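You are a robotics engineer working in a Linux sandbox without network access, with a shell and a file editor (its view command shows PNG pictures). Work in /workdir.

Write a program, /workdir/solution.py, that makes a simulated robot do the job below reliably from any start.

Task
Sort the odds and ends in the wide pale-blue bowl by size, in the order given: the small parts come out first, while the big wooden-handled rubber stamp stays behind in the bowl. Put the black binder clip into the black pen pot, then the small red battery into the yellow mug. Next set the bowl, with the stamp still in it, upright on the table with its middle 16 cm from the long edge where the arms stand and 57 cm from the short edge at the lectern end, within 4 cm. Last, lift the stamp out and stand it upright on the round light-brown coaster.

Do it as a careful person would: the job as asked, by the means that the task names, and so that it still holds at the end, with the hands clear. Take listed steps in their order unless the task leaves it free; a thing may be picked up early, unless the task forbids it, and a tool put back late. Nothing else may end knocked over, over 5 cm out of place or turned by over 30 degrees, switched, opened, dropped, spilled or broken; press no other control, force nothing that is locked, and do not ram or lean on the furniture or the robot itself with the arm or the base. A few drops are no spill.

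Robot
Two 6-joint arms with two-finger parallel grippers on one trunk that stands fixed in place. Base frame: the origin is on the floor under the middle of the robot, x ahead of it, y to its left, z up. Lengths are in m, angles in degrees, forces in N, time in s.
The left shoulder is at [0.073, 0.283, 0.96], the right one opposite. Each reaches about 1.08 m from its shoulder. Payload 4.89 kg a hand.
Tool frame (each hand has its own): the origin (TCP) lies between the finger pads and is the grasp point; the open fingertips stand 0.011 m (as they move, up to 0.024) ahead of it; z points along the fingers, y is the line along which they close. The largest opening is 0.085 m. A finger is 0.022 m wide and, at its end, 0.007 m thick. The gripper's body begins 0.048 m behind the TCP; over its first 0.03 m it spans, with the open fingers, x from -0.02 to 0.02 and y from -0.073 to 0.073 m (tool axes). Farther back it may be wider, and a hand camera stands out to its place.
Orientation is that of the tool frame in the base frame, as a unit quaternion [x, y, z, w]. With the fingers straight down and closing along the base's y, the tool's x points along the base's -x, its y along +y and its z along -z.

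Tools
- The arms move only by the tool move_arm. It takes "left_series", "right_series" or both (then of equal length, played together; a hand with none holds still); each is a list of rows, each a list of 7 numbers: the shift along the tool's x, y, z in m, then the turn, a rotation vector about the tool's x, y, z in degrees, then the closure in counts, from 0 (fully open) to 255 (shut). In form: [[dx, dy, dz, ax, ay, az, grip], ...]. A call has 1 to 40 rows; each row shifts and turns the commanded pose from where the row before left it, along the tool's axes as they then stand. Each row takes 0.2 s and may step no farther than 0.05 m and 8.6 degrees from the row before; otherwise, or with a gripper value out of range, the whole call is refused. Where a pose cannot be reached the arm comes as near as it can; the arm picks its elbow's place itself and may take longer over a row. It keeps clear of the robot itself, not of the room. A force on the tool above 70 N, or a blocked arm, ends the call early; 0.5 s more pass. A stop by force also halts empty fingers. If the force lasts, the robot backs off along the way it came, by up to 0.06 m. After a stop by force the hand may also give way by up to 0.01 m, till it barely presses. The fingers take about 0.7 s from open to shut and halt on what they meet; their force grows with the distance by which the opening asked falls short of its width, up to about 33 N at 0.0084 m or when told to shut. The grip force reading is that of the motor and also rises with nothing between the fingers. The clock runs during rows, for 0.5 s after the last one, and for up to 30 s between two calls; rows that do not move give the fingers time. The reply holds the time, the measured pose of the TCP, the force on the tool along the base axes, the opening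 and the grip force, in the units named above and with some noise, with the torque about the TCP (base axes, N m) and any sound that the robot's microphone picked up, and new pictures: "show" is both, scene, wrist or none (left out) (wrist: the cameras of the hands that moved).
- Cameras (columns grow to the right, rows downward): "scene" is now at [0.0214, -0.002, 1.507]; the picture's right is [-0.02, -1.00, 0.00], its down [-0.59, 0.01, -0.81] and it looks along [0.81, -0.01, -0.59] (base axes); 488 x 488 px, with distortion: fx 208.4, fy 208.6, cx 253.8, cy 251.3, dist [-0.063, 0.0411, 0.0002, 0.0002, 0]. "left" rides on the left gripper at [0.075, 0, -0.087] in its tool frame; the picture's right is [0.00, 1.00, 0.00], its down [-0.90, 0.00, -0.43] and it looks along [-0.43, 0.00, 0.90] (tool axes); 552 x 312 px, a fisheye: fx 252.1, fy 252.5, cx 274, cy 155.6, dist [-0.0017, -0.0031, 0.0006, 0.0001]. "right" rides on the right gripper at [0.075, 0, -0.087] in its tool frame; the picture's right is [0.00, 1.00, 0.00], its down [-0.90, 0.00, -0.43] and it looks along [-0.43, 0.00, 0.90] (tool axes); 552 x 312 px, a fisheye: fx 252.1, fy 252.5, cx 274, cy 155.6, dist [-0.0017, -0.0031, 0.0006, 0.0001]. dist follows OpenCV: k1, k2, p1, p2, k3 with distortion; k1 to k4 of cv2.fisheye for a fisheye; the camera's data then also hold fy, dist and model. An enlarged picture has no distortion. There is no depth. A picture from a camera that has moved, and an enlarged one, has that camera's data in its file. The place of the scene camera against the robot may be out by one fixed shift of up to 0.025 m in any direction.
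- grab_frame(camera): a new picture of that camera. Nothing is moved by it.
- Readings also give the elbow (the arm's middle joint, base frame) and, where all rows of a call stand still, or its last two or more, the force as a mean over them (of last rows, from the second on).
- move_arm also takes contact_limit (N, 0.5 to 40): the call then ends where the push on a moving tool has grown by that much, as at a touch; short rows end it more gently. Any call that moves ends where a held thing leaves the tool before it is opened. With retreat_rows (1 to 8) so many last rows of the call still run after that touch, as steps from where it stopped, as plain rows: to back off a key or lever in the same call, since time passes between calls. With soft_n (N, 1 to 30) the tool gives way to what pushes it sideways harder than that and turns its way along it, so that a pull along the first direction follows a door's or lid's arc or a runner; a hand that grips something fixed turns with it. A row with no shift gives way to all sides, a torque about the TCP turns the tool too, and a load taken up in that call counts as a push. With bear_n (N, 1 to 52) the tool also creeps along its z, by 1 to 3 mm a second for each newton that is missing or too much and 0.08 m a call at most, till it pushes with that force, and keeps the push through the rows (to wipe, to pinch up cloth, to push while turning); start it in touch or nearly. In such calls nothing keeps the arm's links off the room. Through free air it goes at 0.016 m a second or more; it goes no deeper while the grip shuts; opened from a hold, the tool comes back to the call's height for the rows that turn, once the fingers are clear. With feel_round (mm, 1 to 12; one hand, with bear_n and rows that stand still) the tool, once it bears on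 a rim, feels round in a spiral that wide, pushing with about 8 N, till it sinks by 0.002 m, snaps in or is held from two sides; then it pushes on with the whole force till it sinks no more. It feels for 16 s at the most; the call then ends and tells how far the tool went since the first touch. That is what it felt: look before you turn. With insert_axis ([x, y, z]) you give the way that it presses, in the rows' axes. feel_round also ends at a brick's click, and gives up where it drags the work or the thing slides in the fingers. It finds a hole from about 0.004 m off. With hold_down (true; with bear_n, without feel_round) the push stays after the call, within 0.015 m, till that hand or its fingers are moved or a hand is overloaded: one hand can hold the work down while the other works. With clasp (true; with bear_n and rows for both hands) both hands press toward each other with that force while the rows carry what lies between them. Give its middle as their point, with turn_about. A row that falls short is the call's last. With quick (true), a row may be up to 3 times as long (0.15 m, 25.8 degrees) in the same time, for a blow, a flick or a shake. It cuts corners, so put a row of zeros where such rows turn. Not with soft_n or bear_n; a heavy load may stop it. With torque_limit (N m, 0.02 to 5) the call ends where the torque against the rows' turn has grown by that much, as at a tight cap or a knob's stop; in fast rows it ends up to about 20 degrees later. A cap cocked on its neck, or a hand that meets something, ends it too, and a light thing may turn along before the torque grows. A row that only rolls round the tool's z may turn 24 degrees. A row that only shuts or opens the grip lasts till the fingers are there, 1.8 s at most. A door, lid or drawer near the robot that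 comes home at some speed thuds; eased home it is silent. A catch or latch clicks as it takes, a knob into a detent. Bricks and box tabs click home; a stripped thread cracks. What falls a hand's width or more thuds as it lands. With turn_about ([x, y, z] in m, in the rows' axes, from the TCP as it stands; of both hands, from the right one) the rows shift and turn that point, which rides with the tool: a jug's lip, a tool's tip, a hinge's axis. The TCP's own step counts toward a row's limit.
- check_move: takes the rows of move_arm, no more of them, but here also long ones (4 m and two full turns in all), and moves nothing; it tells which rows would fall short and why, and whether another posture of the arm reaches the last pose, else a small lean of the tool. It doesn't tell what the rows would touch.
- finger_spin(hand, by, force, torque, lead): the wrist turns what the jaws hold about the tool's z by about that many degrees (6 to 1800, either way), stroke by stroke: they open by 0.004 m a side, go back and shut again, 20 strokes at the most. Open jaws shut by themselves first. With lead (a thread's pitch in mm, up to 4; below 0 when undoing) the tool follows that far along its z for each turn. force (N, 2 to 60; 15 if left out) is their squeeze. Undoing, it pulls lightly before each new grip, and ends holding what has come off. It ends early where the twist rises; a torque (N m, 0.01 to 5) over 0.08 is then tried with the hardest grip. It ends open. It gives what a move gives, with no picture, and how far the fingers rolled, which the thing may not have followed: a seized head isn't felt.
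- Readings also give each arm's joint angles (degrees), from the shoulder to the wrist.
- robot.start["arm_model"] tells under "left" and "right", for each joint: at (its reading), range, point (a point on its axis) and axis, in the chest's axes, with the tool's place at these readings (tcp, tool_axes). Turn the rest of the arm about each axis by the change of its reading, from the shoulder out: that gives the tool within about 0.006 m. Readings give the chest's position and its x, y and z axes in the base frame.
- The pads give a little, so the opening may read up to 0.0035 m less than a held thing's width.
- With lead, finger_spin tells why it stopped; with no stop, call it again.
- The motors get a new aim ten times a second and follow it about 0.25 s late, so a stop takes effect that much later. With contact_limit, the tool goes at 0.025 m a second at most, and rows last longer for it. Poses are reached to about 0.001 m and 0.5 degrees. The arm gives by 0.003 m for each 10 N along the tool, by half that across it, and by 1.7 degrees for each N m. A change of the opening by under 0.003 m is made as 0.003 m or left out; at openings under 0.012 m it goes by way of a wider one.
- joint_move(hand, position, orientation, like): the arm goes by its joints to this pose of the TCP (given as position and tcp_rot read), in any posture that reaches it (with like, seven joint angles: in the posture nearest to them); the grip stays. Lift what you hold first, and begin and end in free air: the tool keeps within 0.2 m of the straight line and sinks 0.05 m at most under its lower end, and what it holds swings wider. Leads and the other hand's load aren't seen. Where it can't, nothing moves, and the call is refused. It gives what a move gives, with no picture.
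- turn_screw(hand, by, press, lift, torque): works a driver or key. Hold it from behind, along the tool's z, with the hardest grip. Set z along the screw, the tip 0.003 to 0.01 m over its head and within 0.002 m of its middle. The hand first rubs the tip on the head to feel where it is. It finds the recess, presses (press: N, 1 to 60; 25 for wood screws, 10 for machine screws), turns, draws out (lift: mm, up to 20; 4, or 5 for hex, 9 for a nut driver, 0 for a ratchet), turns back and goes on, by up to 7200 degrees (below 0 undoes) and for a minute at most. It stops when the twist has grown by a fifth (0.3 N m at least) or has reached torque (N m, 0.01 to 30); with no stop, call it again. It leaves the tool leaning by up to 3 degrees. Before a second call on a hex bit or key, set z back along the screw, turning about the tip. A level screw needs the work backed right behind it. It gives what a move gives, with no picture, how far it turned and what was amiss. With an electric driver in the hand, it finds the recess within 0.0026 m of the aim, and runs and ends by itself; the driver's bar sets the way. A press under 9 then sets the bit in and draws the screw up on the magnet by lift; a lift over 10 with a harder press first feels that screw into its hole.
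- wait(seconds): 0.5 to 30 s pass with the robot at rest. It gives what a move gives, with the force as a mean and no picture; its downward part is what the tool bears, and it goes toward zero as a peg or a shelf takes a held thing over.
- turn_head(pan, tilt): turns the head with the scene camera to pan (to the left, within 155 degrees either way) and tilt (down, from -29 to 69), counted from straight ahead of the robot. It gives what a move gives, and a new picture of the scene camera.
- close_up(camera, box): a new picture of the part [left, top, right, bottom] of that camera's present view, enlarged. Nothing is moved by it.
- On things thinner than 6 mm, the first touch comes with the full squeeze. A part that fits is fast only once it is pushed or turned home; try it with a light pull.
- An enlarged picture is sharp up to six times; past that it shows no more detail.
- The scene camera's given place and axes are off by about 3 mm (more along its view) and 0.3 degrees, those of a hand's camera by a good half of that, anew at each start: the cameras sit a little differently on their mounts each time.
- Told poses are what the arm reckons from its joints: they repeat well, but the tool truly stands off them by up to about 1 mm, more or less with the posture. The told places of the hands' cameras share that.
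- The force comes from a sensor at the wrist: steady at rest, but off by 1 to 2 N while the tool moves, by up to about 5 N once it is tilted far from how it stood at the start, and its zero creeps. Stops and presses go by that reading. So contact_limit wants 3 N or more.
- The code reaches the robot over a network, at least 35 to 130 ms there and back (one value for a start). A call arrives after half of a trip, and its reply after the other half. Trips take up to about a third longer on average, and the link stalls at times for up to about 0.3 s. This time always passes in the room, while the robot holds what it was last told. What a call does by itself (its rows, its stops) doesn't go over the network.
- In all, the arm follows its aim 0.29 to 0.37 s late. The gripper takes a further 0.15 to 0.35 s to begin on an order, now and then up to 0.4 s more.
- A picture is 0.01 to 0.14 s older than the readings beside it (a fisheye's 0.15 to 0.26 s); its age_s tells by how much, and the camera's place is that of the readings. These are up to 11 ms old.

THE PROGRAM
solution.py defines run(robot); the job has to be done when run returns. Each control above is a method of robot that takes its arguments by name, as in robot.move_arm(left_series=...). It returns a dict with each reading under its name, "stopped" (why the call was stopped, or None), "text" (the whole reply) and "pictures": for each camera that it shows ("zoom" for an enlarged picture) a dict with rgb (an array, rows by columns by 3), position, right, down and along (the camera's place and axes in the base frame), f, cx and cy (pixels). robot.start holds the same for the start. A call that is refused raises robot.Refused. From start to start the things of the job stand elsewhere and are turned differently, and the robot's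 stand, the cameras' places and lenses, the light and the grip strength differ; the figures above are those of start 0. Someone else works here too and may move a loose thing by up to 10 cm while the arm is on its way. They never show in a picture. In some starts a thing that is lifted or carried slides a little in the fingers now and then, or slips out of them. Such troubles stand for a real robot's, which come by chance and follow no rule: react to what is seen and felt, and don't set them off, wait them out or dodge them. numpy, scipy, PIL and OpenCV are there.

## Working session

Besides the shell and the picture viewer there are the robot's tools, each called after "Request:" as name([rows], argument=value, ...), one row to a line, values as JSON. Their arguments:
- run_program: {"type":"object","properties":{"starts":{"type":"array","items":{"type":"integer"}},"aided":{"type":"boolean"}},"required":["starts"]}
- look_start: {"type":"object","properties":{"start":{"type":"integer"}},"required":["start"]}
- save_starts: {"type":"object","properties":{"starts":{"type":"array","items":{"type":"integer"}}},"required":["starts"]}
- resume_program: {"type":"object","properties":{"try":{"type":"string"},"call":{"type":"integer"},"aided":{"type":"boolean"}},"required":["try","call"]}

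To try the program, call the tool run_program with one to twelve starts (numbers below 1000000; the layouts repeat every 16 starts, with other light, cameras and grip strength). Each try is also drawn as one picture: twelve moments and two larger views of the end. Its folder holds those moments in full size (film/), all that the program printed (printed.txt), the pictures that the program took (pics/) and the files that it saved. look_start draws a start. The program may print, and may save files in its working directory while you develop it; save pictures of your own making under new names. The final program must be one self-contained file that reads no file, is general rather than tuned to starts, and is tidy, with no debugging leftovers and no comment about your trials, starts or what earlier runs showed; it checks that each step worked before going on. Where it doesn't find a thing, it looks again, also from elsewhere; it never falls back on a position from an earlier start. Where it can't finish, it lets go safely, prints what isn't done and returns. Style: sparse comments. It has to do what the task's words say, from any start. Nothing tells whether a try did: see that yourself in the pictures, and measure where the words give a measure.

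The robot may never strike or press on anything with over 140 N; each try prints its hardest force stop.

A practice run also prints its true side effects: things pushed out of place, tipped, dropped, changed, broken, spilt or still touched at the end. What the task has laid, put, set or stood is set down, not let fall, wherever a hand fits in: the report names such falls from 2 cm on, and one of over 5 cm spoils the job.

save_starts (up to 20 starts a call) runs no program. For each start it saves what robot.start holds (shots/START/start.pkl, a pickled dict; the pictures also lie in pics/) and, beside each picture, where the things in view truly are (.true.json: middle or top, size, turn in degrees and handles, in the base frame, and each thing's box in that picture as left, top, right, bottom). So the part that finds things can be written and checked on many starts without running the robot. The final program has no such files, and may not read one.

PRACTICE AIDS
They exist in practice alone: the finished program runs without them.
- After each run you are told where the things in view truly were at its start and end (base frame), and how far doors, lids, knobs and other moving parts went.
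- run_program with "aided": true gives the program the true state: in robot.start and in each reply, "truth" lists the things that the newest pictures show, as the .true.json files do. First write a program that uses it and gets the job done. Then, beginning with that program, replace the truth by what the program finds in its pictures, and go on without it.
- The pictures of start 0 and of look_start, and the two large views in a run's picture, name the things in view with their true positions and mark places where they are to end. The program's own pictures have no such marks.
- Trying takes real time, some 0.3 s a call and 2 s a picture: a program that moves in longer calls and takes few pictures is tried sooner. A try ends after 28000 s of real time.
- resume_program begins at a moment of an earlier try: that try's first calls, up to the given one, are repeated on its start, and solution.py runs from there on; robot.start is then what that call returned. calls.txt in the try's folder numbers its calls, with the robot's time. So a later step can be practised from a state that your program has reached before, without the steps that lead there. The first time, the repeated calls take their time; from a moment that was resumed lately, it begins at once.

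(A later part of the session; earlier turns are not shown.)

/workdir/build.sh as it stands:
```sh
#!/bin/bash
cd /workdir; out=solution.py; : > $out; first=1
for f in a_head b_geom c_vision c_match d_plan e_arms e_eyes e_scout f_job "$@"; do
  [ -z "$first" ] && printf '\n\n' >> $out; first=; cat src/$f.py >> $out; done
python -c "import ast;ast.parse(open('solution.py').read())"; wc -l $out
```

```bash
cd /workdir && cat src/e_arms.py src/e_eyes.py src/e_scout.py
```

```text
# ---------------------------------------------------------------- the arms

Load = namedtuple("Load", "name held gap")


class Setback(Exception):
    """A step went amiss and can be tried again."""


class Lost(Setback):
    """The held thing has left the fingers, at the pose that is given."""


class Arms:
    def __init__(self, robot):
        self.robot, self.state = robot, robot.start
        self.grip = {hand: 0 for hand in SIDE}
        self.load = {hand: None for hand in SIDE}

    def pose(self, hand):
        return Pose(np.array(self.state[hand + "_position"], float),
                    Rotation.from_quat(self.state[hand + "_tcp_rot"]).as_matrix())

    def gap(self, hand):
        return self.state[hand + "_finger_gap"]

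    def balls(self, hand):
        load = self.load[hand]
        return with_load(self.gap(hand), load.name, load.held) if load else hand_balls(self.gap(hand))

    def send(self, hand, rows, **options):
        self.state = self.robot.move_arm(**{hand + "_series": rows}, **options)
        load, stopped = self.load[hand], self.state["stopped"]
        if load and (self.gap(hand) < 0.3 * load.gap or "left the tool" in (stopped or "")):
            self.load[hand] = None
            raise Lost(compose(self.pose(hand), load.held))
        return stopped

    def follow(self, hand, corners, step=0.04, degrees=8.0, **options):
        """Moves through the corners with soft ends; tells why it was stopped, if it was."""
        here = self.pose(hand)
        way = route(hand, [here, *corners], step / 8, degrees / 8)
        marks, n = [0], len(way.p)
        while marks[-1] < n:
            left = n - marks[-1]
            marks.append(marks[-1] + min(left, 8, 3 * len(marks), max(2, left // 2)))
        rows = []
        for i in marks[1:]:
            to = pick_out(way, i - 1)
            move = compose(inverse(here), to)
            rows.append([*move.p.tolist(), *Rotation.from_matrix(move.R).as_rotvec(degrees=True).tolist(), self.grip[hand]])
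            here = to
        if not options:
            rows.append([0.0] * 6 + [self.grip[hand]])
        for i in range(0, len(rows), 40):
            stopped = self.send(hand, rows[i:i + 40], **options)
            if stopped:
                return stopped
        return None

    def feel(self, hand, goal, limit=4.0):
        """Moves slowly to the goal; true if it touched something on the way."""
        return bool(self.follow(hand, [goal], 0.016, contact_limit=limit))

    def travel(self, hand, goal, things, heights=(HEADROOM, 0.2), step=0.04):
        for _ in range(3):
            here = self.pose(hand)
            off = norm(goal.p - here.p), Rotation.from_matrix(here.R.T @ goal.R).magnitude()
            if off[0] < 0.002 and off[1] < 0.015:
                return True
            near = off[0] < 0.07 and off[1] < 0.6
            corners = plan_route(hand, here, goal, self.balls(hand), things, (0.0, *heights) if near else heights)
            self.follow(hand, corners[1:], step)
        return norm(goal.p - self.pose(hand).p) < 0.004

    def open(self, hand, gap):
        self.load[hand] = None
        self.grip[hand] = int(np.clip(round(SHUT * (1 - gap / WIDE_OPEN)), 0, SHUT))
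        self.send(hand, [[0.0] * 6 + [self.grip[hand]]])

    def shut(self, hand, width):
        """Closes in small steps, so as not to flick the thing, and then with full force."""
        steps = range(self.grip[hand] + 11, int(SHUT * (1 - (width - 0.004) / WIDE_OPEN)), 11)
        counts = [c for c in steps if c < SHUT - 10]
        self.grip[hand] = SHUT
        self.send(hand, [[0.0] * 6 + [c] for c in counts + [SHUT] * 4])
# ---------------------------------------------------------------- the eyes

def camera_pose(view):
    return Pose(np.array(view["position"], float), np.column_stack([view["right"], view["down"], view["along"]]))


class Eyes:
    def __init__(self, robot, arms):
        self.robot, self.arms = robot, arms
        self.views = dict(robot.start["pictures"])
        self.mount = {hand: compose(inverse(arms.pose(hand)), camera_pose(self.views[hand])) for hand in SIDE}
        self.error = {hand: None for hand in SIDE}

    def zoom(self, camera, where, target, radius):
        view = self.views[camera]
        size = np.array(view["rgb"].shape[1::-1])
        ray = (target - where.p) @ where.R
        spot = unit(ray[:2]) * np.radians(angle(ray, Z)) if camera in SIDE else ray[:2] / ray[2]
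        middle = np.clip(view["f"] * spot + [view["cx"], view["cy"]], 20, size - 20)
        half = np.clip(view["f"] * radius / norm(ray), 46, 190)
        box = np.clip([middle - half, middle + half], 0, size)
        return self.robot.close_up(camera=camera, box=box.astype(int).ravel().tolist())["pictures"]["zoom"]

    def from_head(self, targets, radius):
        self.views["scene"] = self.robot.turn_head(pan=0, tilt=42)["pictures"]["scene"]
        return [Picture(self.zoom("scene", camera_pose(self.views["scene"]), target, radius)) for target in targets]

    def from_hand(self, hand, target, radius):
        pose, balls = self.arms.pose(hand), self.arms.balls(hand)
        picture = Picture(self.zoom(hand, compose(pose, self.mount[hand]), target, radius),
                          np.column_stack([apply(pose, balls[:, :3]), balls[:, 3]]))
        picture.hand, picture.tool = hand, pose.R
        if self.error[hand] is not None:
            picture.position += pose.R @ self.error[hand]
        return picture

    def calibrate(self, hand, pictures, bowl):
        """Finds how far the camera sits off its told place, from views of the bowl with the hand turned round."""
        fits = [refine(LOOKS["bowl"], [picture], single(bowl), 0.008, FLOATS) for picture in pictures]
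        system = np.vstack([np.hstack([-picture.tool, UPRIGHT[:, :2]]) for picture in pictures] + [0.2 * np.eye(3, 5)])
        seen = np.concatenate([fit.pose.p - bowl.p for fit in fits] + [np.zeros(3)])
        solution = np.linalg.lstsq(system, seen, rcond=None)[0]
        if all(credible("bowl", fit) for fit in fits) and norm(solution[:3]) < 0.008 and norm(system @ solution - seen) < 0.004:
            self.error[hand] = solution[:3]
            for picture in pictures:
                picture.position += picture.tool @ solution[:3]
# ---------------------------------------------------------------- finding things

class Stuck(Exception):
    """The job cannot go on."""


class Scout:
    """Keeps track of where things are, by taking the hands' cameras to them."""

    def __init__(self, robot, arms):
        self.arms, self.eyes = arms, Eyes(robot, arms)
        self.things, self.table, self.unseen = {}, None, set(SOLID)

    def obstacles(self, hand):
        load = self.arms.load[hand]
        return without(self.things, load.name, *self.within(load.name)) if load else self.things

    def is_in(self, name, vessel):
        return (name in self.things and vessel in self.things
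                and apart(middle_of(name, self.things[name]), self.things[vessel].p) < ROUND[vessel].radius - 0.004)

    def within(self, vessel):
        return [name for name in SOLID if vessel in ROUND and self.is_in(name, vessel)]

    def put(self, name, pose):
        for inside in self.within(name):
            self.things[inside] = compose(compose(pose, inverse(self.things[name])), self.things[inside])
        self.things[name] = pose

    def park(self, hand):
        return self.arms.travel(hand, Pose(PARKING * [1, SIDE[hand], 1], DOWN), self.obstacles(hand))

    def go(self, hand, pose, heights=(HEADROOM, 0.2), step=0.04):
        for other in SIDE.keys() - {hand}:
            self.park(other)
        return self.arms.travel(hand, pose, self.obstacles(hand), heights, step)

    def look(self, hand, target, distance, radius, **wishes):
        """A picture of the target by that hand, or by the other if it is out of reach and nothing is held."""
        for hand in [hand] if self.arms.load[hand] else sorted(SIDE, key=lambda other: other != hand):
            pose = plan_view(hand, self.arms.pose(hand), self.obstacles(hand), target, distance, self.arms.balls(hand), **wishes)
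            if pose is not None:
                self.go(hand, pose)
                return self.eyes.from_hand(hand, target, radius)
        return None

    def look_again(self, first, target, radius, **wishes):
        other = self.look(first.hand, target, 0.22, radius, unlike=[unit(target - first.position)], **wishes)
        return [first, other] if other else [first]

    def on_top(self, points, margin=0.0):
        x, y = np.moveaxis(apply(inverse(self.table), points)[..., :2], -1, 0)
        return (x > margin) & (x < TABLE_DEPTH - margin) & (y < -margin)

    def top_only(self, picture, place, radius):
        around = disc(on_table(place), radius, 0.01)
        return picture.masked(around[self.on_top(around, -0.005)], keep=True)

    def sweep(self, hand, first):
        """Wide views of the table, outward from the first place."""
        x, y = grid(np.arange(0.1, 0.6, 0.2), np.arange(-1.5, -0.05, 0.2))
        places = apply(self.table, np.column_stack([x, y, 0 * x]))
        for place in [on_table(first), *places[np.argsort(apart(places, first))]]:
            picture = self.look(hand if self.arms.load[hand] else nearer_hand(place), place, 0.34, 0.2)
            if picture:
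                yield picture, place

    def survey(self):
        for hand in SIDE:
            self.park(hand)
        self.find_table()
        self.park("left")
        targets = [apply(self.table, np.array([[0.3, y, 0]]))[0] for y in (-0.35, -0.75, -1.15)]
        pictures = self.eyes.from_head(targets, 0.33)
        for name in ("bowl", "mug", "pot", "coaster", "tall glass", "glass"):
            fits = [fit_round(name, picture, target, 0.4, self.on_top) for picture, target in zip(pictures, targets)]
            fits = [fit for fit in fits if credible(name, fit)]
            if fits:
                pose = self.things[name] = max(fits, key=merit).pose
                pictures = [picture.masked(apply(pose, LOOKS[name].lines.at * 1.08)) for picture in pictures]

    def find_table(self):
        """Measures the table's near corner at the lectern end, which is to the robot's left."""
        for xy in ((0.62, 0.76), (0.62, 0.6), (0.5, 0.9), (0.75, 0.9), (0.45, 0.65)):
            corner = self.look("left", on_table(xy), 0.42, 0.32)
            fit = fit_table([corner], on_table(xy)) if corner else None
            if credible("table", fit):
                edge = self.look("left", apply(fit.pose, np.array([[0.03, -FROM_SHORT_EDGE, 0]]))[0], 0.42, 0.32)
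                fit = refine(LOOKS["table"], [corner, edge] if edge else [corner], single(fit.pose), 0.008, RESTS, 0.001)
                if credible("table", fit):
                    self.table = fit.pose
                    return
        raise Stuck("the corner of the table is not to be seen")

    def notice(self, name, picture, middle, radius):
        fit = fit_round(name, self.clear_view(name, picture), middle, radius, self.on_top) if picture else None
        if credible(name, fit):
            self.put(name, fit.pose)
        return credible(name, fit)

    def clear_view(self, name, picture):
        if name == "coaster":
            for other in self.things.keys() & {"bowl", "pot", "mug"}:
                picture = picture.masked(apply(self.things[other], LOOKS[other].lines.at))
        return picture

    def find_round(self, hand, name):
        """Returns a close picture from above, with the thing in its middle."""
        def close_look():
            for _ in range(3):
                aim = self.things[name].p
                picture = self.look(hand, aim + 0.6 * ROUND[name].height * Z, 0.22, ROUND[name].radius + 0.035)
                if not self.notice(name, picture, aim, 0.11):
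                    break
                if apart(self.things[name].p, aim) < 0.025:
                    return picture
            return None

        picture = close_look() if name in self.things else None
        if picture:
            return picture
        for wide, place in self.sweep(hand, self.things[name].p if name in self.things else self.arms.pose(hand).p):
            picture = self.notice(name, wide, place, 0.2) and close_look()
            if picture:
                return picture
        raise Stuck(f"the {name} is not to be seen")

    def look_into_bowl(self, hand, wanted):
        """Finds the bowl and, of the wanted things, those that are in it."""
        for _ in range(3):
            above = self.find_round(hand, "bowl")
            bowl, fresh = self.things["bowl"], self.eyes.error[above.hand] is None
            pictures = self.look_again(above, bowl.p + 0.03 * Z, 0.1, reverse=fresh)
            if fresh and len(pictures) == 2 and pictures[1].hand == above.hand:
                self.eyes.calibrate(above.hand, pictures, bowl)
            fits = [refine(LOOKS["bowl"], [picture], single(bowl), 0.004, SLIDES) for picture in pictures]
            if credible("bowl", fits[-1]) and apart(fits[0].pose.p, fits[-1].pose.p) < 0.008:
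                break
        self.put("bowl", Pose(np.mean([fit.pose.p for fit in fits], 0), UPRIGHT))
        rim = self.things["bowl"].p + ring(ROUND["bowl"].inner, ROUND["bowl"].height, 24)
        inside, found = [picture.masked(rim, keep=True) for picture in pictures], []
        for name in wanted:
            fit = fit_small(name, pictures if name == "stamp" else inside, self.things, self.things["bowl"].p, 0.066)
            if credible(name, fit):
                self.things[name] = fit.pose
                self.unseen.discard(name)
                found.append(name)
        return found

    def look_into(self, hand, name, vessel):
        """Whether the thing is in the pot or the mug."""
        picture, shape = self.find_round(hand, vessel), ROUND[vessel]
        at = self.things[vessel].p
        floor = picture.masked(at + ring(shape.inner - 0.003, shape.floor, 24), keep=True)
        fit = fit_small(name, [floor], self.things, at, 0.03)
        if credible(name, fit, 0.75):
            self.things[name] = shifted(fit.pose, (at - middle_of(name, fit.pose)) * [1, 1, 0])
        return credible(name, fit, 0.75)

    def look_at(self, hand, name, place):
        """Whether the thing lies or stands in the open near this place."""
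        for _ in range(2):
            above = self.look(hand, place + 0.02 * Z, 0.22, 0.085)
            if not above:
                break
            pictures = [self.top_only(picture, place, 0.16) for picture in self.look_again(above, place + 0.02 * Z, 0.085)]
            fit = fit_small(name, pictures, self.things, place, 0.055)
            seen = on_table(middle_of(name, fit.pose))
            if credible(name, fit) and apart(seen, place) < 0.04:
                self.things[name] = fit.pose
                return True
            if not credible(name, fit, 0.75) or apart(seen, place) < 0.02:
                break
            place = seen
        return False

    def find_small(self, hand, name):
        """Looks where the thing was last known to be, and from there outward."""
        if name not in self.things:
            self.things[name] = self.things.get("bowl", self.arms.pose(hand))
        last = on_table(middle_of(name, self.things[name]))
        others = sorted({*self.within("bowl"), *self.unseen} - {name})

        def in_vessel(vessel):
            if vessel == "bowl":
                return name in self.look_into_bowl(hand, [name, *others])
            if vessel == "coaster":
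                self.find_round(hand, vessel)
                return self.look_at(hand, name, self.things[vessel].p)
            return self.look_into(hand, name, vessel)

        homes = [vessel for vessel in (TARGET[name], "bowl") if vessel in self.things]
        near = [vessel for vessel in homes if apart(last, self.things[vessel].p) < ROUND[vessel].radius + 0.04]
        del self.things[name]
        if any(in_vessel(vessel) for vessel in near):
            return
        for n, (picture, place) in enumerate(self.sweep(hand, last)):
            for spot in spots_like(name, self.top_only(picture, place, 0.28), self.things, place, 0.18, self.on_top):
                if self.look_at(picture.hand, name, spot):
                    return
            if n == 0 and any(in_vessel(vessel) for vessel in homes):
                return
        raise Stuck(f"the {name} is not to be seen")
```

```bash
cd /workdir && cat src/f_job.py src/dev_log.py; cat sm.py show.py
```

```text
# ---------------------------------------------------------------- the job

STEPS = {"clip": "the binder clip is not in the pen pot", "battery": "the battery is not in the mug",
         "bowl": "the bowl is not in its place", "stamp": "the stamp does not stand on the coaster"}
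DETOUR = {"pot": "bowl", "mug": "bowl", "coaster": "spare"}
CARRY_HEIGHTS = {"clip": (0.12, 0.17), "battery": (0.12, 0.17),
                 "bowl": (0.03, 0.06, 0.125, 0.17), "stamp": (0.028, 0.05, 0.08, 0.12, 0.17)}
YAWS = turn(Z, np.arange(0, 360, 10.0))
TRIES = 9


class Job:
    def __init__(self, robot):
        self.arms = Arms(robot)
        self.scout = Scout(robot, self.arms)
        self.things = self.scout.things
        self.finished, self.missed = set(), []
        self.grasp = self.way_out = self.doubted = self.spare = None

    def work(self):
        self.scout.survey()
        for name in [*STEPS, "bowl"]:
            self.see_to(name)
            if name == "battery":
                self.spare = self.things["bowl"].p

    def see_to(self, name):
        """Looks, and acts, until the thing is seen to be where it belongs."""
        if name not in self.finished:
            self.look_ahead(name)
        self.finished.discard(name)
        for attempt in range(TRIES + 1):
            self.locate(name)
            strayed = name == "bowl" and "stamp" not in self.finished and not self.scout.is_in("stamp", "bowl")
            if self.in_place(name) and not strayed:
                self.finished.add(name)
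                return
            if attempt == TRIES:
                raise Stuck(f"the {name} could not be moved")
            if name == "stamp" and not self.in_place("bowl"):
                self.see_to("bowl")
            elif strayed:
                self.bring("stamp", "bowl")
            else:
                self.bring(name, TARGET[name])

    def goal(self):
        return apply(self.scout.table, np.array([[FROM_LONG_EDGE, -FROM_SHORT_EDGE, 0]]))[0]

    def in_place(self, name):
        pose = self.things[name]
        if name == "bowl":
            return apart(pose.p, self.goal()) < 0.028
        if name == "stamp":
            return angle(pose.R[:, 2], Z) < 10 and apart(pose.p, self.things["coaster"].p) < 0.022
        return self.scout.is_in(name, TARGET[name])

    def hand_for(self, name):
        ends = [self.things[n].p for n in (name if name in self.things else "bowl", TARGET[name]) if n in self.things]
        return nearer_hand(np.mean(ends if len(ends) == 2 else [*ends, self.goal()], 0))

    def look_ahead(self, name):
        if name == "bowl":
            picture = self.scout.look(self.hand_for(name), self.goal(), 0.34, 0.22)
            for other in self.things.keys() & set(TARGET.values()):
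                self.scout.notice(other, picture, self.things[other].p, 0.11)
        else:
            self.scout.find_round(self.hand_for(name), TARGET[name])

    def locate(self, name):
        hand = self.hand_for(name)
        if name != "bowl":
            self.scout.find_small(hand, name)
        elif "stamp" in self.finished:
            self.scout.find_round(hand, name)
        else:
            inside = self.scout.is_in("stamp", "bowl")
            self.scout.find_small(hand, "stamp")
            if not inside:
                self.scout.find_round(hand, name)

    def aim(self, name, target):
        if target in ("pot", "mug"):
            return Aim(target, None, 0, 0)
        if target == "table":
            poses = spread(disc(self.goal(), 0.02, 0.01), UPRIGHT[None])
            return Aim(target, poses, 250 * apart(poses.p, self.goal()), 0.03)
        if target == "spare":
            return self.righting
        floor = on_table(self.things[target].p, ROUND[target].floor)
        if target == "coaster":
            return Aim(target, spread(floor[None], YAWS), 0, 0.025)
        poses = lying(name, disc(floor, 0.025, 0.025), resting(name))
        return Aim(target, poses, angle(poses.R[..., 2], Z) / 30, 0.09)

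    @cached_property
    def righting(self):
        """A fallen stamp is stood up where the bowl was, or first laid there so that it can be."""
        upright = Aim("spare", spread(self.spare[None], YAWS), 0, 0.04)
        laid = lying("stamp", self.spare[None], resting("stamp")[::2])
        laid = pick_out(laid, laid.R[:, 2, 2] < 0.5)
        onward = [self.choose("stamp", upright, {**self.things, "stamp": pose})[0] for pose in map(Pose, *laid)]
        poses = Pose(*map(np.concatenate, zip(upright.poses, laid, Pose(laid.p, laid.R @ turn(Z, 180.0)))))
        return Aim("spare", poses, np.concatenate([np.zeros(len(YAWS)), 13 - np.array(onward * 2)]), 0.04)

    def choose(self, name, aim, things):
        """The grasp that is best both for taking the thing and for putting it down, after its score."""
        best, first = (-np.inf, None), self.hand_for(name)
        strange = apart(things[name].p, self.spare) if aim.target == "spare" else 0  # unknown things may stand near
        count, widest = (500, WIDE_OPEN) if aim.poses else (6, 0.04)
        for hand in sorted(SIDE, key=lambda other: other != first):
            for grasp in plan_grasps(hand, name, things, count, widest, self.missed):
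                if aim.poses and grasp.score + BEST_PLACE - np.min(aim.costs) <= best[0]:
                    break
                place = plan_placing(name, grasp, compose(inverse(grasp.pose), things[name]), things, aim)
                if place:
                    risk = 2 * (hand != first) + strange * max(angle(grasp.pose.R[:, 2], -Z) - 15, 0) / 2
                    risk += Rotation.from_matrix(grasp.pose.R.T @ place.pose.R).magnitude() / 3
                    best = max(best, (grasp.score + place.score - risk, grasp), key=lambda choice: choice[0])
        return best

    def plan(self, name, target):
        """The aim and the grasp; what lies awkwardly is first put where it can be taken anew."""
        fallen = target == "coaster" and angle(self.things[name].R[:, 2], Z) > 20
        aim = self.aim(name, "spare" if fallen else target)
        _, grasp = self.choose(name, aim, self.things)
        if aim.target in DETOUR and (not grasp or grasp.score < 0):
            detour = self.aim(name, DETOUR[aim.target])
            _, other = self.choose(name, detour, self.things)
            if other and (not grasp or other.score > grasp.score + 3):
                return detour, other
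        return aim, grasp

    def bring(self, name, target):
        aim, self.grasp = self.plan(name, target)
        try:
            if self.grasp:
                self.take(name, self.grasp)
                self.deliver(name, aim, self.grasp)
        except Lost as lost:
            self.fell(name, lost)
        except Setback:
            pass
        self.back_off()

    def fell(self, name, lost):
        pose = lost.args[0]
        self.scout.put(name, Pose(on_table(pose.p), UPRIGHT if name == "bowl" else pose.R))

    def unmoved(self, hand, names):
        """Whether the hand, from where it is, sees the things where they were."""
        first = names[0]
        picture = self.scout.eyes.from_hand(hand, middle_of(first, self.things[first]), 0.1)
        for name in names:
            pose = self.things[name]
            fit = refine(LOOKS[name], [self.scout.clear_view(name, picture)], single(pose), 0.004, SLIDES)
            there = credible(name, fit, 0.7) if name in SOLID else fit.outline > 0.32
            if not there or apart(fit.pose.p, pose.p) > (0.003 if name in SOLID else 0.005):
                return False
        return True

    def take(self, name, grasp):
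        arms, hand, pose = self.arms, grasp.hand, self.things[name]
        arms.open(hand, grasp.gap)
        if not self.scout.go(hand, grasp.hover):
            self.missed.append(grasp.pose)
            raise Setback
        hidden = self.doubted is not None and norm(self.doubted.p - pose.p) < 0.002
        witnesses = (["bowl"] if self.scout.is_in(name, "bowl") else []) + ([] if hidden else [name])
        if witnesses and not self.unmoved(hand, witnesses):
            self.doubted = pose
            raise Setback
        self.way_out = grasp.hover
        arms.feel(hand, grasp.pose)
        if norm(arms.pose(hand).p - grasp.pose.p) < 0.003:
            arms.shut(hand, grasp.width)
            if max(0.0015, 0.8 * grasp.width - 0.003) < arms.gap(hand) < grasp.width + 0.004:
                arms.load[hand] = Load(name, compose(inverse(arms.pose(hand)), pose), arms.gap(hand))
                lift = {"bowl": 0.03, "stamp": 0.078 if self.scout.is_in(name, "bowl") else 0.03}.get(name)
                arms.follow(hand, [shifted(grasp.pose, lift * Z) if lift else grasp.hover], 0.02)
                self.way_out = None
                return
        self.missed.append(grasp.pose)
        raise Setback

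    def carry(self, hand, goal):
        """Slowly and no higher than need be: past the bowl's rim, the stamp comes down to the table at once."""
        name, held, _ = self.arms.load[hand]
        here, bowl, heights = self.arms.pose(hand), self.things["bowl"].p, CARRY_HEIGHTS[name]
        if name == "stamp" and apart(here.p, bowl) < 0.08 and apart(goal.p, bowl) > 0.2:
            outside = on_table(bowl + 0.145 * unit(on_table(goal.p) - bowl), heights[0])
            low, things = shifted(here, outside - compose(here, held).p), self.scout.obstacles(hand)
            room = min(clearance(low, self.arms.balls(hand), things), wrist_clearance(hand, low, things))
            if compose(here, held).R[2, 2] > 0.9 and room > 0.018 and posture(hand, low).slack > 0:
                self.scout.go(hand, low, heights[2:], 0.022)
        return self.scout.go(hand, goal, heights, 0.022)

    def deliver(self, name, aim, grasp):
        hand, target = grasp.hand, aim.target
        sure = target not in ROUND
        for _ in range(4):
            place = plan_placing(name, grasp, self.arms.load[hand].held, self.things, aim)
            if not place or not self.carry(hand, place.hover):
                return
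            if sure or self.unmoved(hand, [target]):
                if self.set_down(grasp, place.pose) if aim.poses else self.insert(grasp, place):
                    return
                self.arms.follow(hand, [place.hover], 0.02)
            if target in ROUND:
                before = self.things[target]
                self.scout.find_round(hand, target)
                aim, sure = self.aim(name, target), apart(self.things[target].p, before.p) < 0.004

    def insert(self, grasp, place):
        self.way_out = place.hover
        self.arms.feel(grasp.hand, place.pose, 3.0)
        if norm(self.arms.pose(grasp.hand).p - place.pose.p) > 0.012:
            return False
        self.release(grasp.hand, grasp.width + RELEASE)
        return True

    def set_down(self, grasp, pose):
        """Lowers the thing until it is borne; it may hang lower in the fingers than it did."""
        arms, hand, name = self.arms, grasp.hand, self.arms.load[grasp.hand].name
        for _ in range(4):
            before = arms.pose(hand).p[2]
            touched = arms.feel(hand, shifted(pose, -0.012 * Z), 3.5)
            now = arms.pose(hand).p[2]
            if not touched or now < pose.p[2] + 0.004 or before - now < 0.002:
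                break
        if now > pose.p[2] + 0.034:
            return False
        self.way_out = withdrawn(name, arms.pose(hand), hand_balls(grasp.gap))
        self.release(hand, grasp.gap)
        return True

    def release(self, hand, gap):
        load = self.arms.load[hand]
        pose = compose(self.arms.pose(hand), load.held)
        self.arms.open(hand, gap)
        self.scout.put(load.name, Pose(on_table(pose.p), UPRIGHT) if load.name == "bowl" else pose)

    def back_off(self):
        """Puts back what is still held, and takes the hand out of the way."""
        if not self.grasp:
            return
        grasp, hand = self.grasp, self.grasp.hand
        if self.arms.load[hand]:
            name = self.arms.load[hand].name
            try:
                self.carry(hand, shifted(grasp.pose, 0.03 * Z))
                self.set_down(grasp, grasp.pose)
            except Lost as lost:
                self.fell(name, lost)
        if self.arms.grip[hand] == SHUT:
            self.arms.open(hand, grasp.gap)
        if self.way_out:
            self.arms.follow(hand, [self.way_out], 0.02)
        self.arms.open(hand, WIDE_OPEN)
        self.grasp = self.way_out = None


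def run(robot):
    job = Job(robot)
    try:
        job.work()
    except (Stuck, robot.Refused) as trouble:
        print(f"Stopped: {trouble}.")
        job.back_off()
    for hand in SIDE:
        job.scout.park(hand)
    left = [text for name, text in STEPS.items() if name not in job.finished]
    print("Not done: " + "; ".join(left) + "." if left else "All done.")
import pickle as _pickle, time as _time, builtins as _b
_out = []
def _log(*a):
    if not _out: _out.append(open('out.txt', 'w'))
    _b.print(*a, file=_out[0], flush=True)
def _r(v, k=1e3, n=1): return np.round(np.asarray(v, float) * k, n).tolist()
class _Spy:
    def __init__(self, robot):
        self._r = robot; self.Refused = robot.Refused; self.start = robot.start; self._n = 0; self.tag = ''; self.t = 0
        self._f = open('log.pkl', 'wb'); self.truth = {}; self.job = None; self._keep('start', {}, robot.start)
    def _keep(self, name, kw, r):
        short = {'binder clip':'clip','pen pot':'pot','rechargeable cell':'battery','rinsing bowl':'bowl','rubber stamp':'stamp','water glass':'glass','meeting table':'table'}
        self.t = r.get('t', self.t)
        for t in r.get('truth') or []:
            n = short.get(t['name'], t['name'])
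            if 'centre' in t and n in self.truth and np.linalg.norm(np.subtract(self.truth[n]['centre'], t['centre'])) > .003:
                _log('   ~ truth', n, self.truth[n]['centre'], '->', t['centre'], t.get('yaw'), t.get('tilt'), 'call', self._n)
            self.truth[n] = t
        if r.get('stopped'): _log('   ~ stopped', self._n, r['stopped'][:110])
        for l in r.get('text', '').split('\n'):
            if 'sound' in l or 'heard' in l or 'out of reach' in l: _log('   ~', self._n, l[:160])
        _pickle.dump(dict(n=self._n, call=name, kw=kw, tag=self.tag, reply={k: v for k, v in r.items() if k != 'pictures'},
                          pics={c: {k: v for k, v in p.items() if k != 'rgb'} | {'png': cv2.imencode('.png', p['rgb'])[1]} for c, p in (r.get('pictures') or {}).items()},
                          truth=dict(self.truth), things={k: tuple(v) for k, v in self.job.things.items()} if self.job else {},
                          error=dict(self.job.scout.eyes.error) if self.job else {}), self._f); self._f.flush()
    def __getattr__(self, name):
        def call(**kw):
            r = getattr(self._r, name)(**kw); self._n += 1; self._keep(name, kw, r); return r
        return call
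_spy = []
def _err(name, pose):
    t = _spy[0].truth.get(name)
    if not t: return ''
    if name == 'table': return 'rel top %s yaw %.1f' % (_r((pose.p - t['top'])[:2]), np.degrees(np.arctan2(pose.R[1, 0], pose.R[0, 0])))
    c = np.array(t['centre']); p = apply(pose, np.array([{'clip': [0, .0145, 0], 'stamp': [0, 0, .0385]}.get(name, [0, 0, 0.])]))[0]
    if name == 'mug': c = c - .0185 * heading(t['yaw'])
    return 'err %s' % _r((p - c)[:3 if name in SOLID else 2])
_credible = credible
def credible(name, fit, share=1.0):
    ok = _credible(name, fit, share)
    line = (name, 'none') if fit is None else (name, 'ok ' if ok else 'NO ', '%.2f %.2f' % fit[1:], _r(fit.pose.p, 1, 3), 'tilt %.0f' % angle(fit.pose.R[:, 2], Z) if name in SOLID else '', _err(name, fit.pose))
    if line != getattr(credible, 'last', None): _log('      ', _spy[0]._n, *line)
    credible.last = line
    return ok
def _wrap(cls, name, show=lambda r: ''):
    f = getattr(cls, name)
    def g(self, *a, **k):
        text = name + ' ' + ' '.join(x for x in a if isinstance(x, str)); old = _spy[0].tag; _spy[0].tag = text
        _log('%5.1f #%d' % (_spy[0].t, _spy[0]._n), text); t0 = _time.process_time()
        try: r = f(self, *a, **k)
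        except Exception as e:
            _log('   !!', text, type(e).__name__, e if isinstance(e, Stuck) else ''); raise
        finally: _spy[0].tag = old
        s = show(r) if show(r) else ''
        if s: _log('    ->', text, s, 'cpu %.1f' % (_time.process_time() - t0))
        return r
    setattr(cls, name, g)
for _n in ('find_table', 'find_round', 'look_into_bowl', 'look_into', 'look_at', 'survey'): _wrap(Scout, _n)
for _n in ('take', 'deliver', 'back_off', 'look_ahead', 'fell'): _wrap(Job, _n)
for _n in ('unmoved', 'insert', 'set_down'): _wrap(Job, _n, lambda r: '' if r else 'FALSE')
_choose = Job.choose
def _choose2(self, name, aim, things):
    t0 = _time.process_time(); s, g = _choose(self, name, aim, things)
    if things is self.things: _log('    -> choose', name, aim.target, 'NONE' if g is None else '%s score %.1f/%.1f at %s z %s w %.3f' % (g.hand, g.score, s, _r(g.pose.p, 1, 3), _r(g.pose.R[:, 2], 1, 2), g.width), 'cpu %.1f' % (_time.process_time() - t0))
    return s, g
Job.choose = _choose2
_cal = Eyes.calibrate
def _calibrate(self, hand, *a):
    _cal(self, hand, *a); _log('    calibrated', hand, None if self.error[hand] is None else _r(self.error[hand]))
Eyes.calibrate = _calibrate
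_shut = Arms.shut
def _shut2(self, hand, width):
    _shut(self, hand, width); _log('    shut', self.gap(hand))
Arms.shut = _shut2
_init = Job.__init__
def _init2(self, robot):
    _init(self, robot); robot.job = self
Job.__init__ = _init2
_run = run
def run(robot):
    _spy[:] = [_Spy(robot)]; _out.clear(); t0 = _time.process_time()
    try: _run(_spy[0])
    finally: _log('end t', _spy[0].t, 'calls', _spy[0]._n, 'cpu %.0f' % (_time.process_time() - t0))
import sys,glob,re
for d in sorted(glob.glob(f'runs/{sys.argv[1]}*'),key=lambda d:int(d.split('start')[1])):
    print('==',d)
    pat=sys.argv[2] if len(sys.argv)>2 else r'!!|NONE|FALSE|stopped|^end|calibrated|~ \d'
    for l in open(d+'/out.txt'):
        if re.search(pat,l): print('  ',l.strip()[:170])
# show.py run cols width [call numbers]: the pictures with the world model as it stood after each
from vis import *
import sys
L=load(glob.glob(f'runs/{sys.argv[1]}*')[0]); want=[int(a) for a in sys.argv[4:]]; ims=[]
for r in L[1:]:
    if r['call']=='close_up' and (not want or r['n'] in want):
        P=picture(L,r); nxt=next((q for q in L[r['n']+1:] if q['call']!='close_up'),L[-1]); cam=r['kw']['camera']
        e=nxt['error'].get(cam)
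        if e is not None: P.position+=armpose(next(q for q in L[:r['n']+1][::-1] if cam+'_position' in q['reply']),cam).R@e
        im=draw(P,{k:Pose(*v) for k,v in nxt['things'].items()},k=1)
        cv2.putText(im,f"{r['n']} {r['tag']}",(3,22),0,.7,(0,255,255),2); ims.append(im)
mont(ims,'v/m.png',int(sys.argv[2]),int(sys.argv[3]))
```

```bash
cd /workdir && ./build.sh dev_log
```

```text
1559 solution.py
```

Request:
run_program(starts=[22,23,29,4], aided=true)

```text
start 22: the program ran to its end; ended at 252 s after 104 calls; force stops 0; side effects: none; picture: runs/013_start22/film.png
truly, at the start (base frame, m): binder clip middle [0.85, 0.088, 0.762], turned -1.0 degrees; pen pot middle [0.92, 0.419, 0.799], turned 22.0 degrees; rechargeable cell middle [0.841, 0.034, 0.761], turned 0.0 degrees; mug middle [0.634, -0.315, 0.797], turned -11.0 degrees; rinsing bowl middle [0.85, 0.05, 0.783], turned 0.0 degrees; meeting table top [0.94, -0.192, 0.75], turned 0.0 degrees; rubber stamp middle [0.881, 0.045, 0.792], turned 0.0 degrees; coaster middle [1.021, 0.105, 0.753], turned -41.0 degrees; water glass middle [0.71, 0.48, 0.81], turned 0.0 degrees; agenda middle [0.71, 0.632, 0.75], its own corners [[0.612, 0.549, 0.751], [0.821, 0.567, 0.75], [0.808, 0.715, 0.75], [0.599, 0.697, 0.75]], 100% lying open; tall glass middle [0.93, -0.2, 0.825], turned 0.0 degrees
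truly, at the end (base frame, m): binder clip middle [0.919, 0.424, 0.762], turned 10.0 degrees; pen pot middle [0.918, 0.418, 0.799], turned 22.0 degrees; rechargeable cell middle [0.626, -0.314, 0.764], turned -31.0 degrees; mug middle [0.633, -0.315, 0.797], turned -11.0 degrees; rinsing bowl middle [0.745, 0.26, 0.783], turned -4.0 degrees; meeting table top [0.94, -0.192, 0.75], turned 0.0 degrees; rubber stamp middle [1.022, 0.105, 0.794], turned 20.0 degrees; coaster middle [1.021, 0.105, 0.753], turned -42.0 degrees; water glass middle [0.71, 0.48, 0.81], turned 0.0 degrees
truly, parts that move: phone stopwatch key slides from 0 (shut) to 1 (open) mm: -0 at the start, -0 to -0 on the way, -0 at the end; speech length dial turns from 0 (shut) to 180 (open) degrees: 0 at the start, 0 to 0 on the way, 0 at the end; start and stop key slides from 0 (shut) to 2 (open) mm: -0 at the start, -0 to -0 on the way, -0 at the end; timer power switch slides from 0 (shut) to 12 (open) mm: 0 at the start, 0 to 0 on the way, 0 at the end; reset key slides from 0 (shut) to 2 (open) mm: -0 at the start, -0 to -0 on the way, -0 at the end
All done.

start 23: the program ran to its end; ended at 221 s after 93 calls; force stops 0; side effects: none; picture: runs/013_start23/film.png
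truly, at the start (base frame, m): binder clip middle [0.8, 0.138, 0.762], turned -1.0 degrees; pen pot middle [0.82, 0.5, 0.799], turned -177.0 degrees; rechargeable cell middle [0.791, 0.084, 0.761], turned 0.0 degrees; mug middle [0.646, -0.073, 0.797], turned 50.0 degrees; rinsing bowl middle [0.8, 0.1, 0.783], turned 0.0 degrees; meeting table top [0.89, -0.143, 0.75], turned 0.0 degrees; rubber stamp middle [0.831, 0.095, 0.792], turned 0.0 degrees; coaster middle [0.991, 0.202, 0.753], turned -88.0 degrees; water glass middle [0.66, 0.53, 0.81], turned 0.0 degrees; agenda middle [0.66, 0.682, 0.75], its own corners [[0.562, 0.599, 0.751], [0.771, 0.617, 0.75], [0.758, 0.765, 0.75], [0.549, 0.747, 0.75]], 100% lying open; sugar sachet middle [0.815, 0.625, 0.752], turned -35.0 degrees; tall glass middle [0.88, -0.15, 0.825], turned 0.0 degrees
truly, at the end (base frame, m): binder clip middle [0.687, 0.358, 0.762], turned 2.0 degrees; pen pot middle [0.82, 0.5, 0.799], turned -177.0 degrees; rechargeable cell middle [0.629, -0.089, 0.764], turned -31.0 degrees; mug middle [0.646, -0.073, 0.797], turned 50.0 degrees; rinsing bowl middle [0.686, 0.32, 0.783], turned 5.0 degrees; meeting table top [0.89, -0.143, 0.75], turned 0.0 degrees; rubber stamp middle [0.99, 0.204, 0.794], turned 0.0 degrees; coaster middle [0.991, 0.202, 0.753], turned -88.0 degrees; water glass middle [0.66, 0.53, 0.81], turned 0.0 degrees
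truly, parts that move: bell plunger slides from 0 (shut) to 6 (open) mm: -0 at the start, -0 to -0 on the way, -0 at the end; phone stopwatch key slides from 0 (shut) to 1 (open) mm: -0 at the start, -0 to -0 on the way, -0 at the end; speech length dial turns from 0 (shut) to 180 (open) degrees: 0 at the start, 0 to 0 on the way, 0 at the end; timer power switch slides from 0 (shut) to 12 (open) mm: 0 at the start, 0 to 0 on the way, 0 at the end; reset key slides from 0 (shut) to 2 (open) mm: -0 at the start, -0 to -0 on the way, -0 at the end
All done.

start 29: the program ran to its end; ended at 290 s after 123 calls; force stops 0; side effects: none; picture: runs/013_start29/film.png
truly, at the start (base frame, m): binder clip middle [0.8, 0.088, 0.762], turned -1.0 degrees; pen pot middle [0.891, 0.395, 0.799], turned -112.0 degrees; rechargeable cell middle [0.791, 0.034, 0.761], turned 0.0 degrees; mug middle [0.732, -0.161, 0.797], turned 18.0 degrees; rinsing bowl middle [0.8, 0.05, 0.783], turned 0.0 degrees; meeting table top [0.89, -0.192, 0.75], turned 0.0 degrees; rubber stamp middle [0.831, 0.045, 0.792], turned 0.0 degrees; coaster middle [0.987, 0.168, 0.753], turned -97.0 degrees; water glass middle [0.66, 0.48, 0.81], turned 0.0 degrees; tall glass middle [0.88, -0.2, 0.825], turned 0.0 degrees
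truly, at the end (base frame, m): binder clip middle [0.888, 0.4, 0.762], turned 59.0 degrees; pen pot middle [0.892, 0.396, 0.799], turned -112.0 degrees; mug middle [0.732, -0.162, 0.797], turned 18.0 degrees; rinsing bowl middle [0.688, 0.265, 0.783], turned 3.0 degrees; meeting table top [0.89, -0.192, 0.75], turned 0.0 degrees; rubber stamp middle [0.988, 0.17, 0.794], turned -30.0 degrees; coaster middle [0.987, 0.168, 0.753], turned -97.0 degrees; water glass middle [0.66, 0.48, 0.81], turned 0.0 degrees; agenda middle [0.66, 0.632, 0.75], its own corners [[0.562, 0.549, 0.751], [0.771, 0.567, 0.75], [0.758, 0.715, 0.75], [0.549, 0.697, 0.75]], 100% lying open
truly, parts that move: phone stopwatch key slides from 0 (shut) to 1 (open) mm: -0 at the start, -0 to -0 on the way, -0 at the end; speech length dial turns from 0 (shut) to 180 (open) degrees: 0 at the start, 0 to 0 on the way, 0 at the end; timer power switch slides from 0 (shut) to 12 (open) mm: 0 at the start, 0 to 0 on the way, 0 at the end
All done.

start 4: the program ran to its end; ended at 248 s after 106 calls; force stops 0; side effects: none; picture: runs/013_start4/film.png
truly, at the start (base frame, m): binder clip middle [0.8, 0.088, 0.762], turned -1.0 degrees; pen pot middle [0.857, 0.442, 0.799], turned -100.0 degrees; rechargeable cell middle [0.791, 0.034, 0.761], turned 0.0 degrees; mug middle [0.643, -0.114, 0.797], turned -145.0 degrees; rinsing bowl middle [0.8, 0.05, 0.783], turned 0.0 degrees; meeting table top [0.89, -0.192, 0.75], turned 0.0 degrees; rubber stamp middle [0.831, 0.045, 0.792], turned 0.0 degrees; coaster middle [0.99, 0.055, 0.753], turned 0.0 degrees; water glass middle [0.66, 0.48, 0.81], turned 0.0 degrees
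truly, at the end (base frame, m): binder clip middle [0.851, 0.444, 0.762], turned 25.0 degrees; pen pot middle [0.855, 0.442, 0.799], turned -100.0 degrees; mug middle [0.644, -0.114, 0.797], turned -145.0 degrees; rinsing bowl middle [0.685, 0.265, 0.783], turned -5.0 degrees; meeting table top [0.89, -0.192, 0.75], turned 0.0 degrees; rubber stamp middle [0.99, 0.056, 0.794], turned 0.0 degrees; coaster middle [0.99, 0.055, 0.753], turned 0.0 degrees; water glass middle [0.66, 0.48, 0.81], turned 0.0 degrees; agenda middle [0.66, 0.632, 0.75], its own corners [[0.562, 0.549, 0.751], [0.771, 0.567, 0.75], [0.758, 0.715, 0.75], [0.549, 0.697, 0.75]], 100% lying open
truly, parts that move: phone stopwatch key slides from 0 (shut) to 1 (open) mm: -0 at the start, -0 to -0 on the way, -0 at the end; speech length dial turns from 0 (shut) to 180 (open) degrees: 0 at the start, 0 to 0 on the way, 0 at the end; start and stop key slides from 0 (shut) to 2 (open) mm: -0 at the start, -0 to -0 on the way, -0 at the end; reset key slides from 0 (shut) to 2 (open) mm: -0 at the start, -0 to -0 on the way, -0 at the end; timer power switch slides from 0 (shut) to 12 (open) mm: 0 at the start, 0 to 0 on the way, 0 at the end
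All done.
```

```bash
cd /workdir && cat runs/013_start23/out.txt | head -90; python sm.py 013 '!!|NONE|FALSE|^end|left the'
```

```text
  0.0 #0 survey 
  6.2 #2 find_table 
       4 table ok  0.82 0.85 [0.532, 0.887, 0.75]  rel top [-357.7, 1030.0] yaw 0.2
       6 table ok  0.80 0.84 [0.532, 0.888, 0.75]  rel top [-357.7, 1030.6] yaw -0.0
       11 bowl NO  0.16 0.83 [0.608, 0.693, 0.75]  err [-191.6, 593.0]
       11 bowl ok  0.64 0.85 [0.792, 0.09, 0.75]  err [-8.3, -10.4]
       11 bowl NO  0.09 0.96 [0.597, -0.484, 0.75]  err [-203.1, -583.8]
       11 mug NO  0.67 0.00 [0.81, 0.484, 0.75]  err [175.5, 570.8]
       11 mug ok  0.59 0.93 [0.626, -0.094, 0.75]  err [-8.3, -7.3]
       11 mug ok  0.56 0.94 [0.626, -0.094, 0.75]  err [-8.4, -7.2]
       11 pot ok  0.59 0.98 [0.807, 0.481, 0.75]  err [-13.2, -18.8]
       11 pot NO  0.25 0.98 [0.875, -0.17, 0.75]  err [54.8, -670.2]
       11 pot NO  0.20 0.96 [0.911, -0.252, 0.75]  err [90.7, -752.1]
       11 coaster NO  0.27 1.00 [0.929, 0.899, 0.75]  err [-61.8, 697.1]
       11 coaster ok  0.78 1.00 [0.978, 0.189, 0.75]  err [-13.0, -13.1]
       11 coaster NO  0.22 0.46 [1.207, -0.121, 0.75]  err [215.7, -323.5]
       11 tall glass NO  0.37 0.00 [0.661, 0.518, 0.75]  err [-219.5, 668.0]
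       11 tall glass ok  0.55 0.00 [0.866, -0.16, 0.75]  err [-13.8, -9.9]
       11 tall glass ok  0.52 0.00 [0.868, -0.159, 0.75]  err [-12.0, -9.3]
       11 glass ok  0.59 0.00 [0.652, 0.512, 0.75]  err [-7.7, -17.5]
       11 glass NO  0.27 0.00 [1.011, -0.175, 0.75]  err [350.7, -705.0]
       11 glass NO  0.43 0.00 [0.965, 0.06, 0.75]  err [305.4, -470.0]
 18.9 #11 look_ahead clip
 18.9 #11 find_round left pot
       13 pot ok  0.57 1.00 [0.821, 0.501, 0.75]  err [1.2, 0.8]
 24.5 #13 look_into_bowl left
 24.5 #13 find_round left bowl
       15 bowl ok  0.48 1.00 [0.801, 0.101, 0.75]  err [1.2, 1.5]
       17 bowl ok  0.62 1.00 [0.801, 0.102, 0.751]  err [1.4, 2.1]
       17 bowl ok  0.66 1.00 [0.799, 0.1, 0.753]  err [-0.8, 0.1]
    calibrated left [0.2, -1.4, 2.4]
       17 bowl ok  0.51 1.00 [0.8, 0.102, 0.75]  err [0.2, 1.6]
       17 clip NO  0.20 0.99 [0.838, 0.052, 0.767] tilt 101 err [39.8, -88.4, 19.3]
       17 battery ok  0.58 0.79 [0.791, 0.085, 0.761] tilt 0 err [0.3, 1.3, 0.2]
       17 stamp ok  0.38 0.94 [0.83, 0.096, 0.754] tilt 0 err [-0.5, 0.6, 0.5]
       19 clip NO  0.27 0.98 [0.629, 0.185, 0.758] tilt 0 err [-175.7, 32.9, -3.5]
       19 clip NO  0.26 0.97 [0.698, -0.05, 0.763] tilt 101 err [-99.8, -189.1, 15.3]
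       19 clip NO  0.19 1.00 [0.697, 0.116, 0.763] tilt 101 err [-100.6, -22.5, 15.3]
 41.1 #19 look_into left clip pot
 41.1 #19 find_round left pot
       21 pot ok  0.68 1.00 [0.821, 0.501, 0.75]  err [0.8, 1.0]
       21 clip ok  0.34 1.00 [0.819, 0.471, 0.78] tilt 97 err [8.1, 342.1, 16.6]
 46.6 #21 look_ahead battery
 46.6 #21 find_round left mug
       23 mug ok  0.48 0.98 [0.635, -0.087, 0.75]  err [1.0, 0.4]
 51.8 #23 look_into_bowl left
 51.8 #23 find_round left bowl
       25 bowl ok  0.57 1.00 [0.801, 0.101, 0.75]  err [1.0, 1.5]
       27 bowl ok  0.52 1.00 [0.8, 0.102, 0.75]  err [0.4, 1.6]
       27 battery ok  0.60 0.76 [0.792, 0.085, 0.761] tilt 0 err [0.8, 0.9, 0.2]
       27 clip ok  0.57 0.96 [0.801, 0.125, 0.762] tilt 0 err [0.9, 1.6, 0.5]
       27 stamp ok  0.38 0.95 [0.831, 0.096, 0.754] tilt 0 err [0.3, 1.2, 0.5]
    -> choose battery mug left score 4.9/-0.5 at [0.793, 0.061, 0.782] z [-0.07, 0.07, -1.0] w 0.014 cpu 1.9
 57.7 #27 take battery
 70.8 #29 unmoved left
       30 battery ok  0.60 0.72 [0.791, 0.085, 0.761] tilt 0 err [-0.4, 0.7, 0.2]
    shut 0.0144
   ~ truth battery [0.792, 0.085, 0.761] -> [0.799, 0.079, 0.859] 0.0 90 call 33
 80.9 #33 deliver battery
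   ~ truth battery [0.799, 0.079, 0.859] -> [0.636, -0.082, 0.887] -33.0 118 call 34
 84.9 #34 unmoved left
 84.9 #35 insert 
   ~ truth battery [0.636, -0.082, 0.887] -> [0.638, -0.083, 0.803] -33.0 118 call 36
   ~ truth battery [0.638, -0.083, 0.803] -> [0.629, -0.089, 0.764] -31.0 90 call 37
 91.2 #37 back_off 
 95.4 #39 look_into right battery mug
 95.4 #39 find_round right mug
       43 mug ok  0.59 0.98 [0.635, -0.087, 0.75]  err [1.1, 0.2]
       43 battery ok  0.81 0.65 [0.624, -0.1, 0.764] tilt 0 err [-5.1, -10.8, 0.2]
106.0 #43 look_ahead bowl
       46 pot ok  0.61 1.00 [0.819, 0.502, 0.75]  err [-0.6, 1.6]
       46 mug NO  0.13 0.19 [0.656, -0.024, 0.75]  err [22.1, 63.0]
       46 coaster ok  0.84 1.00 [0.992, 0.203, 0.75]  err [0.7, 1.0]
114.5 #46 look_into_bowl left
114.5 #46 find_round left bowl
       48 bowl ok  0.57 1.00 [0.8, 0.101, 0.75]  err [-0.3, 1.4]
       50 bowl ok  0.47 1.00 [0.8, 0.099, 0.75]  err [-0.1, -0.7]
       50 stamp ok  0.46 0.76 [0.831, 0.095, 0.754] tilt 0 err [-0.2, 0.1, 0.5]
       50 clip ok  0.60 0.97 [0.8, 0.124, 0.762] tilt 0 err [-0.2, 0.1, 0.5]
    -> choose bowl table left score 7.0/11.0 at [0.772, 0.025, 0.801] z [0.09, 0.25, -0.96] w 0.005 cpu 0.1
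120.3 #50 take bowl
127.6 #52 unmoved left
   ~ truth clip [0.8, 0.138, 0.762] -> [0.795, 0.14, 0.763] 1.0 0 call 55
   ~ truth bowl [0.8, 0.1, 0.783] -> [0.794, 0.102, 0.783] 5.0 0 call 55
   ~ truth stamp [0.831, 0.095, 0.792] -> [0.824, 0.099, 0.793] 2.0 0 call 55
    shut 0.0036
   ~ truth clip [0.795, 0.14, 0.763] -> [0.794, 0.14, 0.793] 2.0 0 call 56
   ~ truth bowl [0.794, 0.102, 0.783] -> [0.793, 0.102, 0.813] 5.0 0 call 56
   ~ truth stamp [0.824, 0.099, 0.793] -> [0.823, 0.099, 0.823] 3.0 0 call 56
136.9 #56 deliver bowl
== runs/013_start4
   end t 248.4 calls 106 cpu 20
== runs/013_start22
   end t 251.5 calls 104 cpu 20
== runs/013_start23
   end t 221.1 calls 93 cpu 26
== runs/013_start29
   ~ stopped 94 stopped in row 5 (left hand): the held thing left the tool; the commanded pose is now the measured one
   !! deliver stamp Lost
   end t 289.9 calls 123 cpu 24
```

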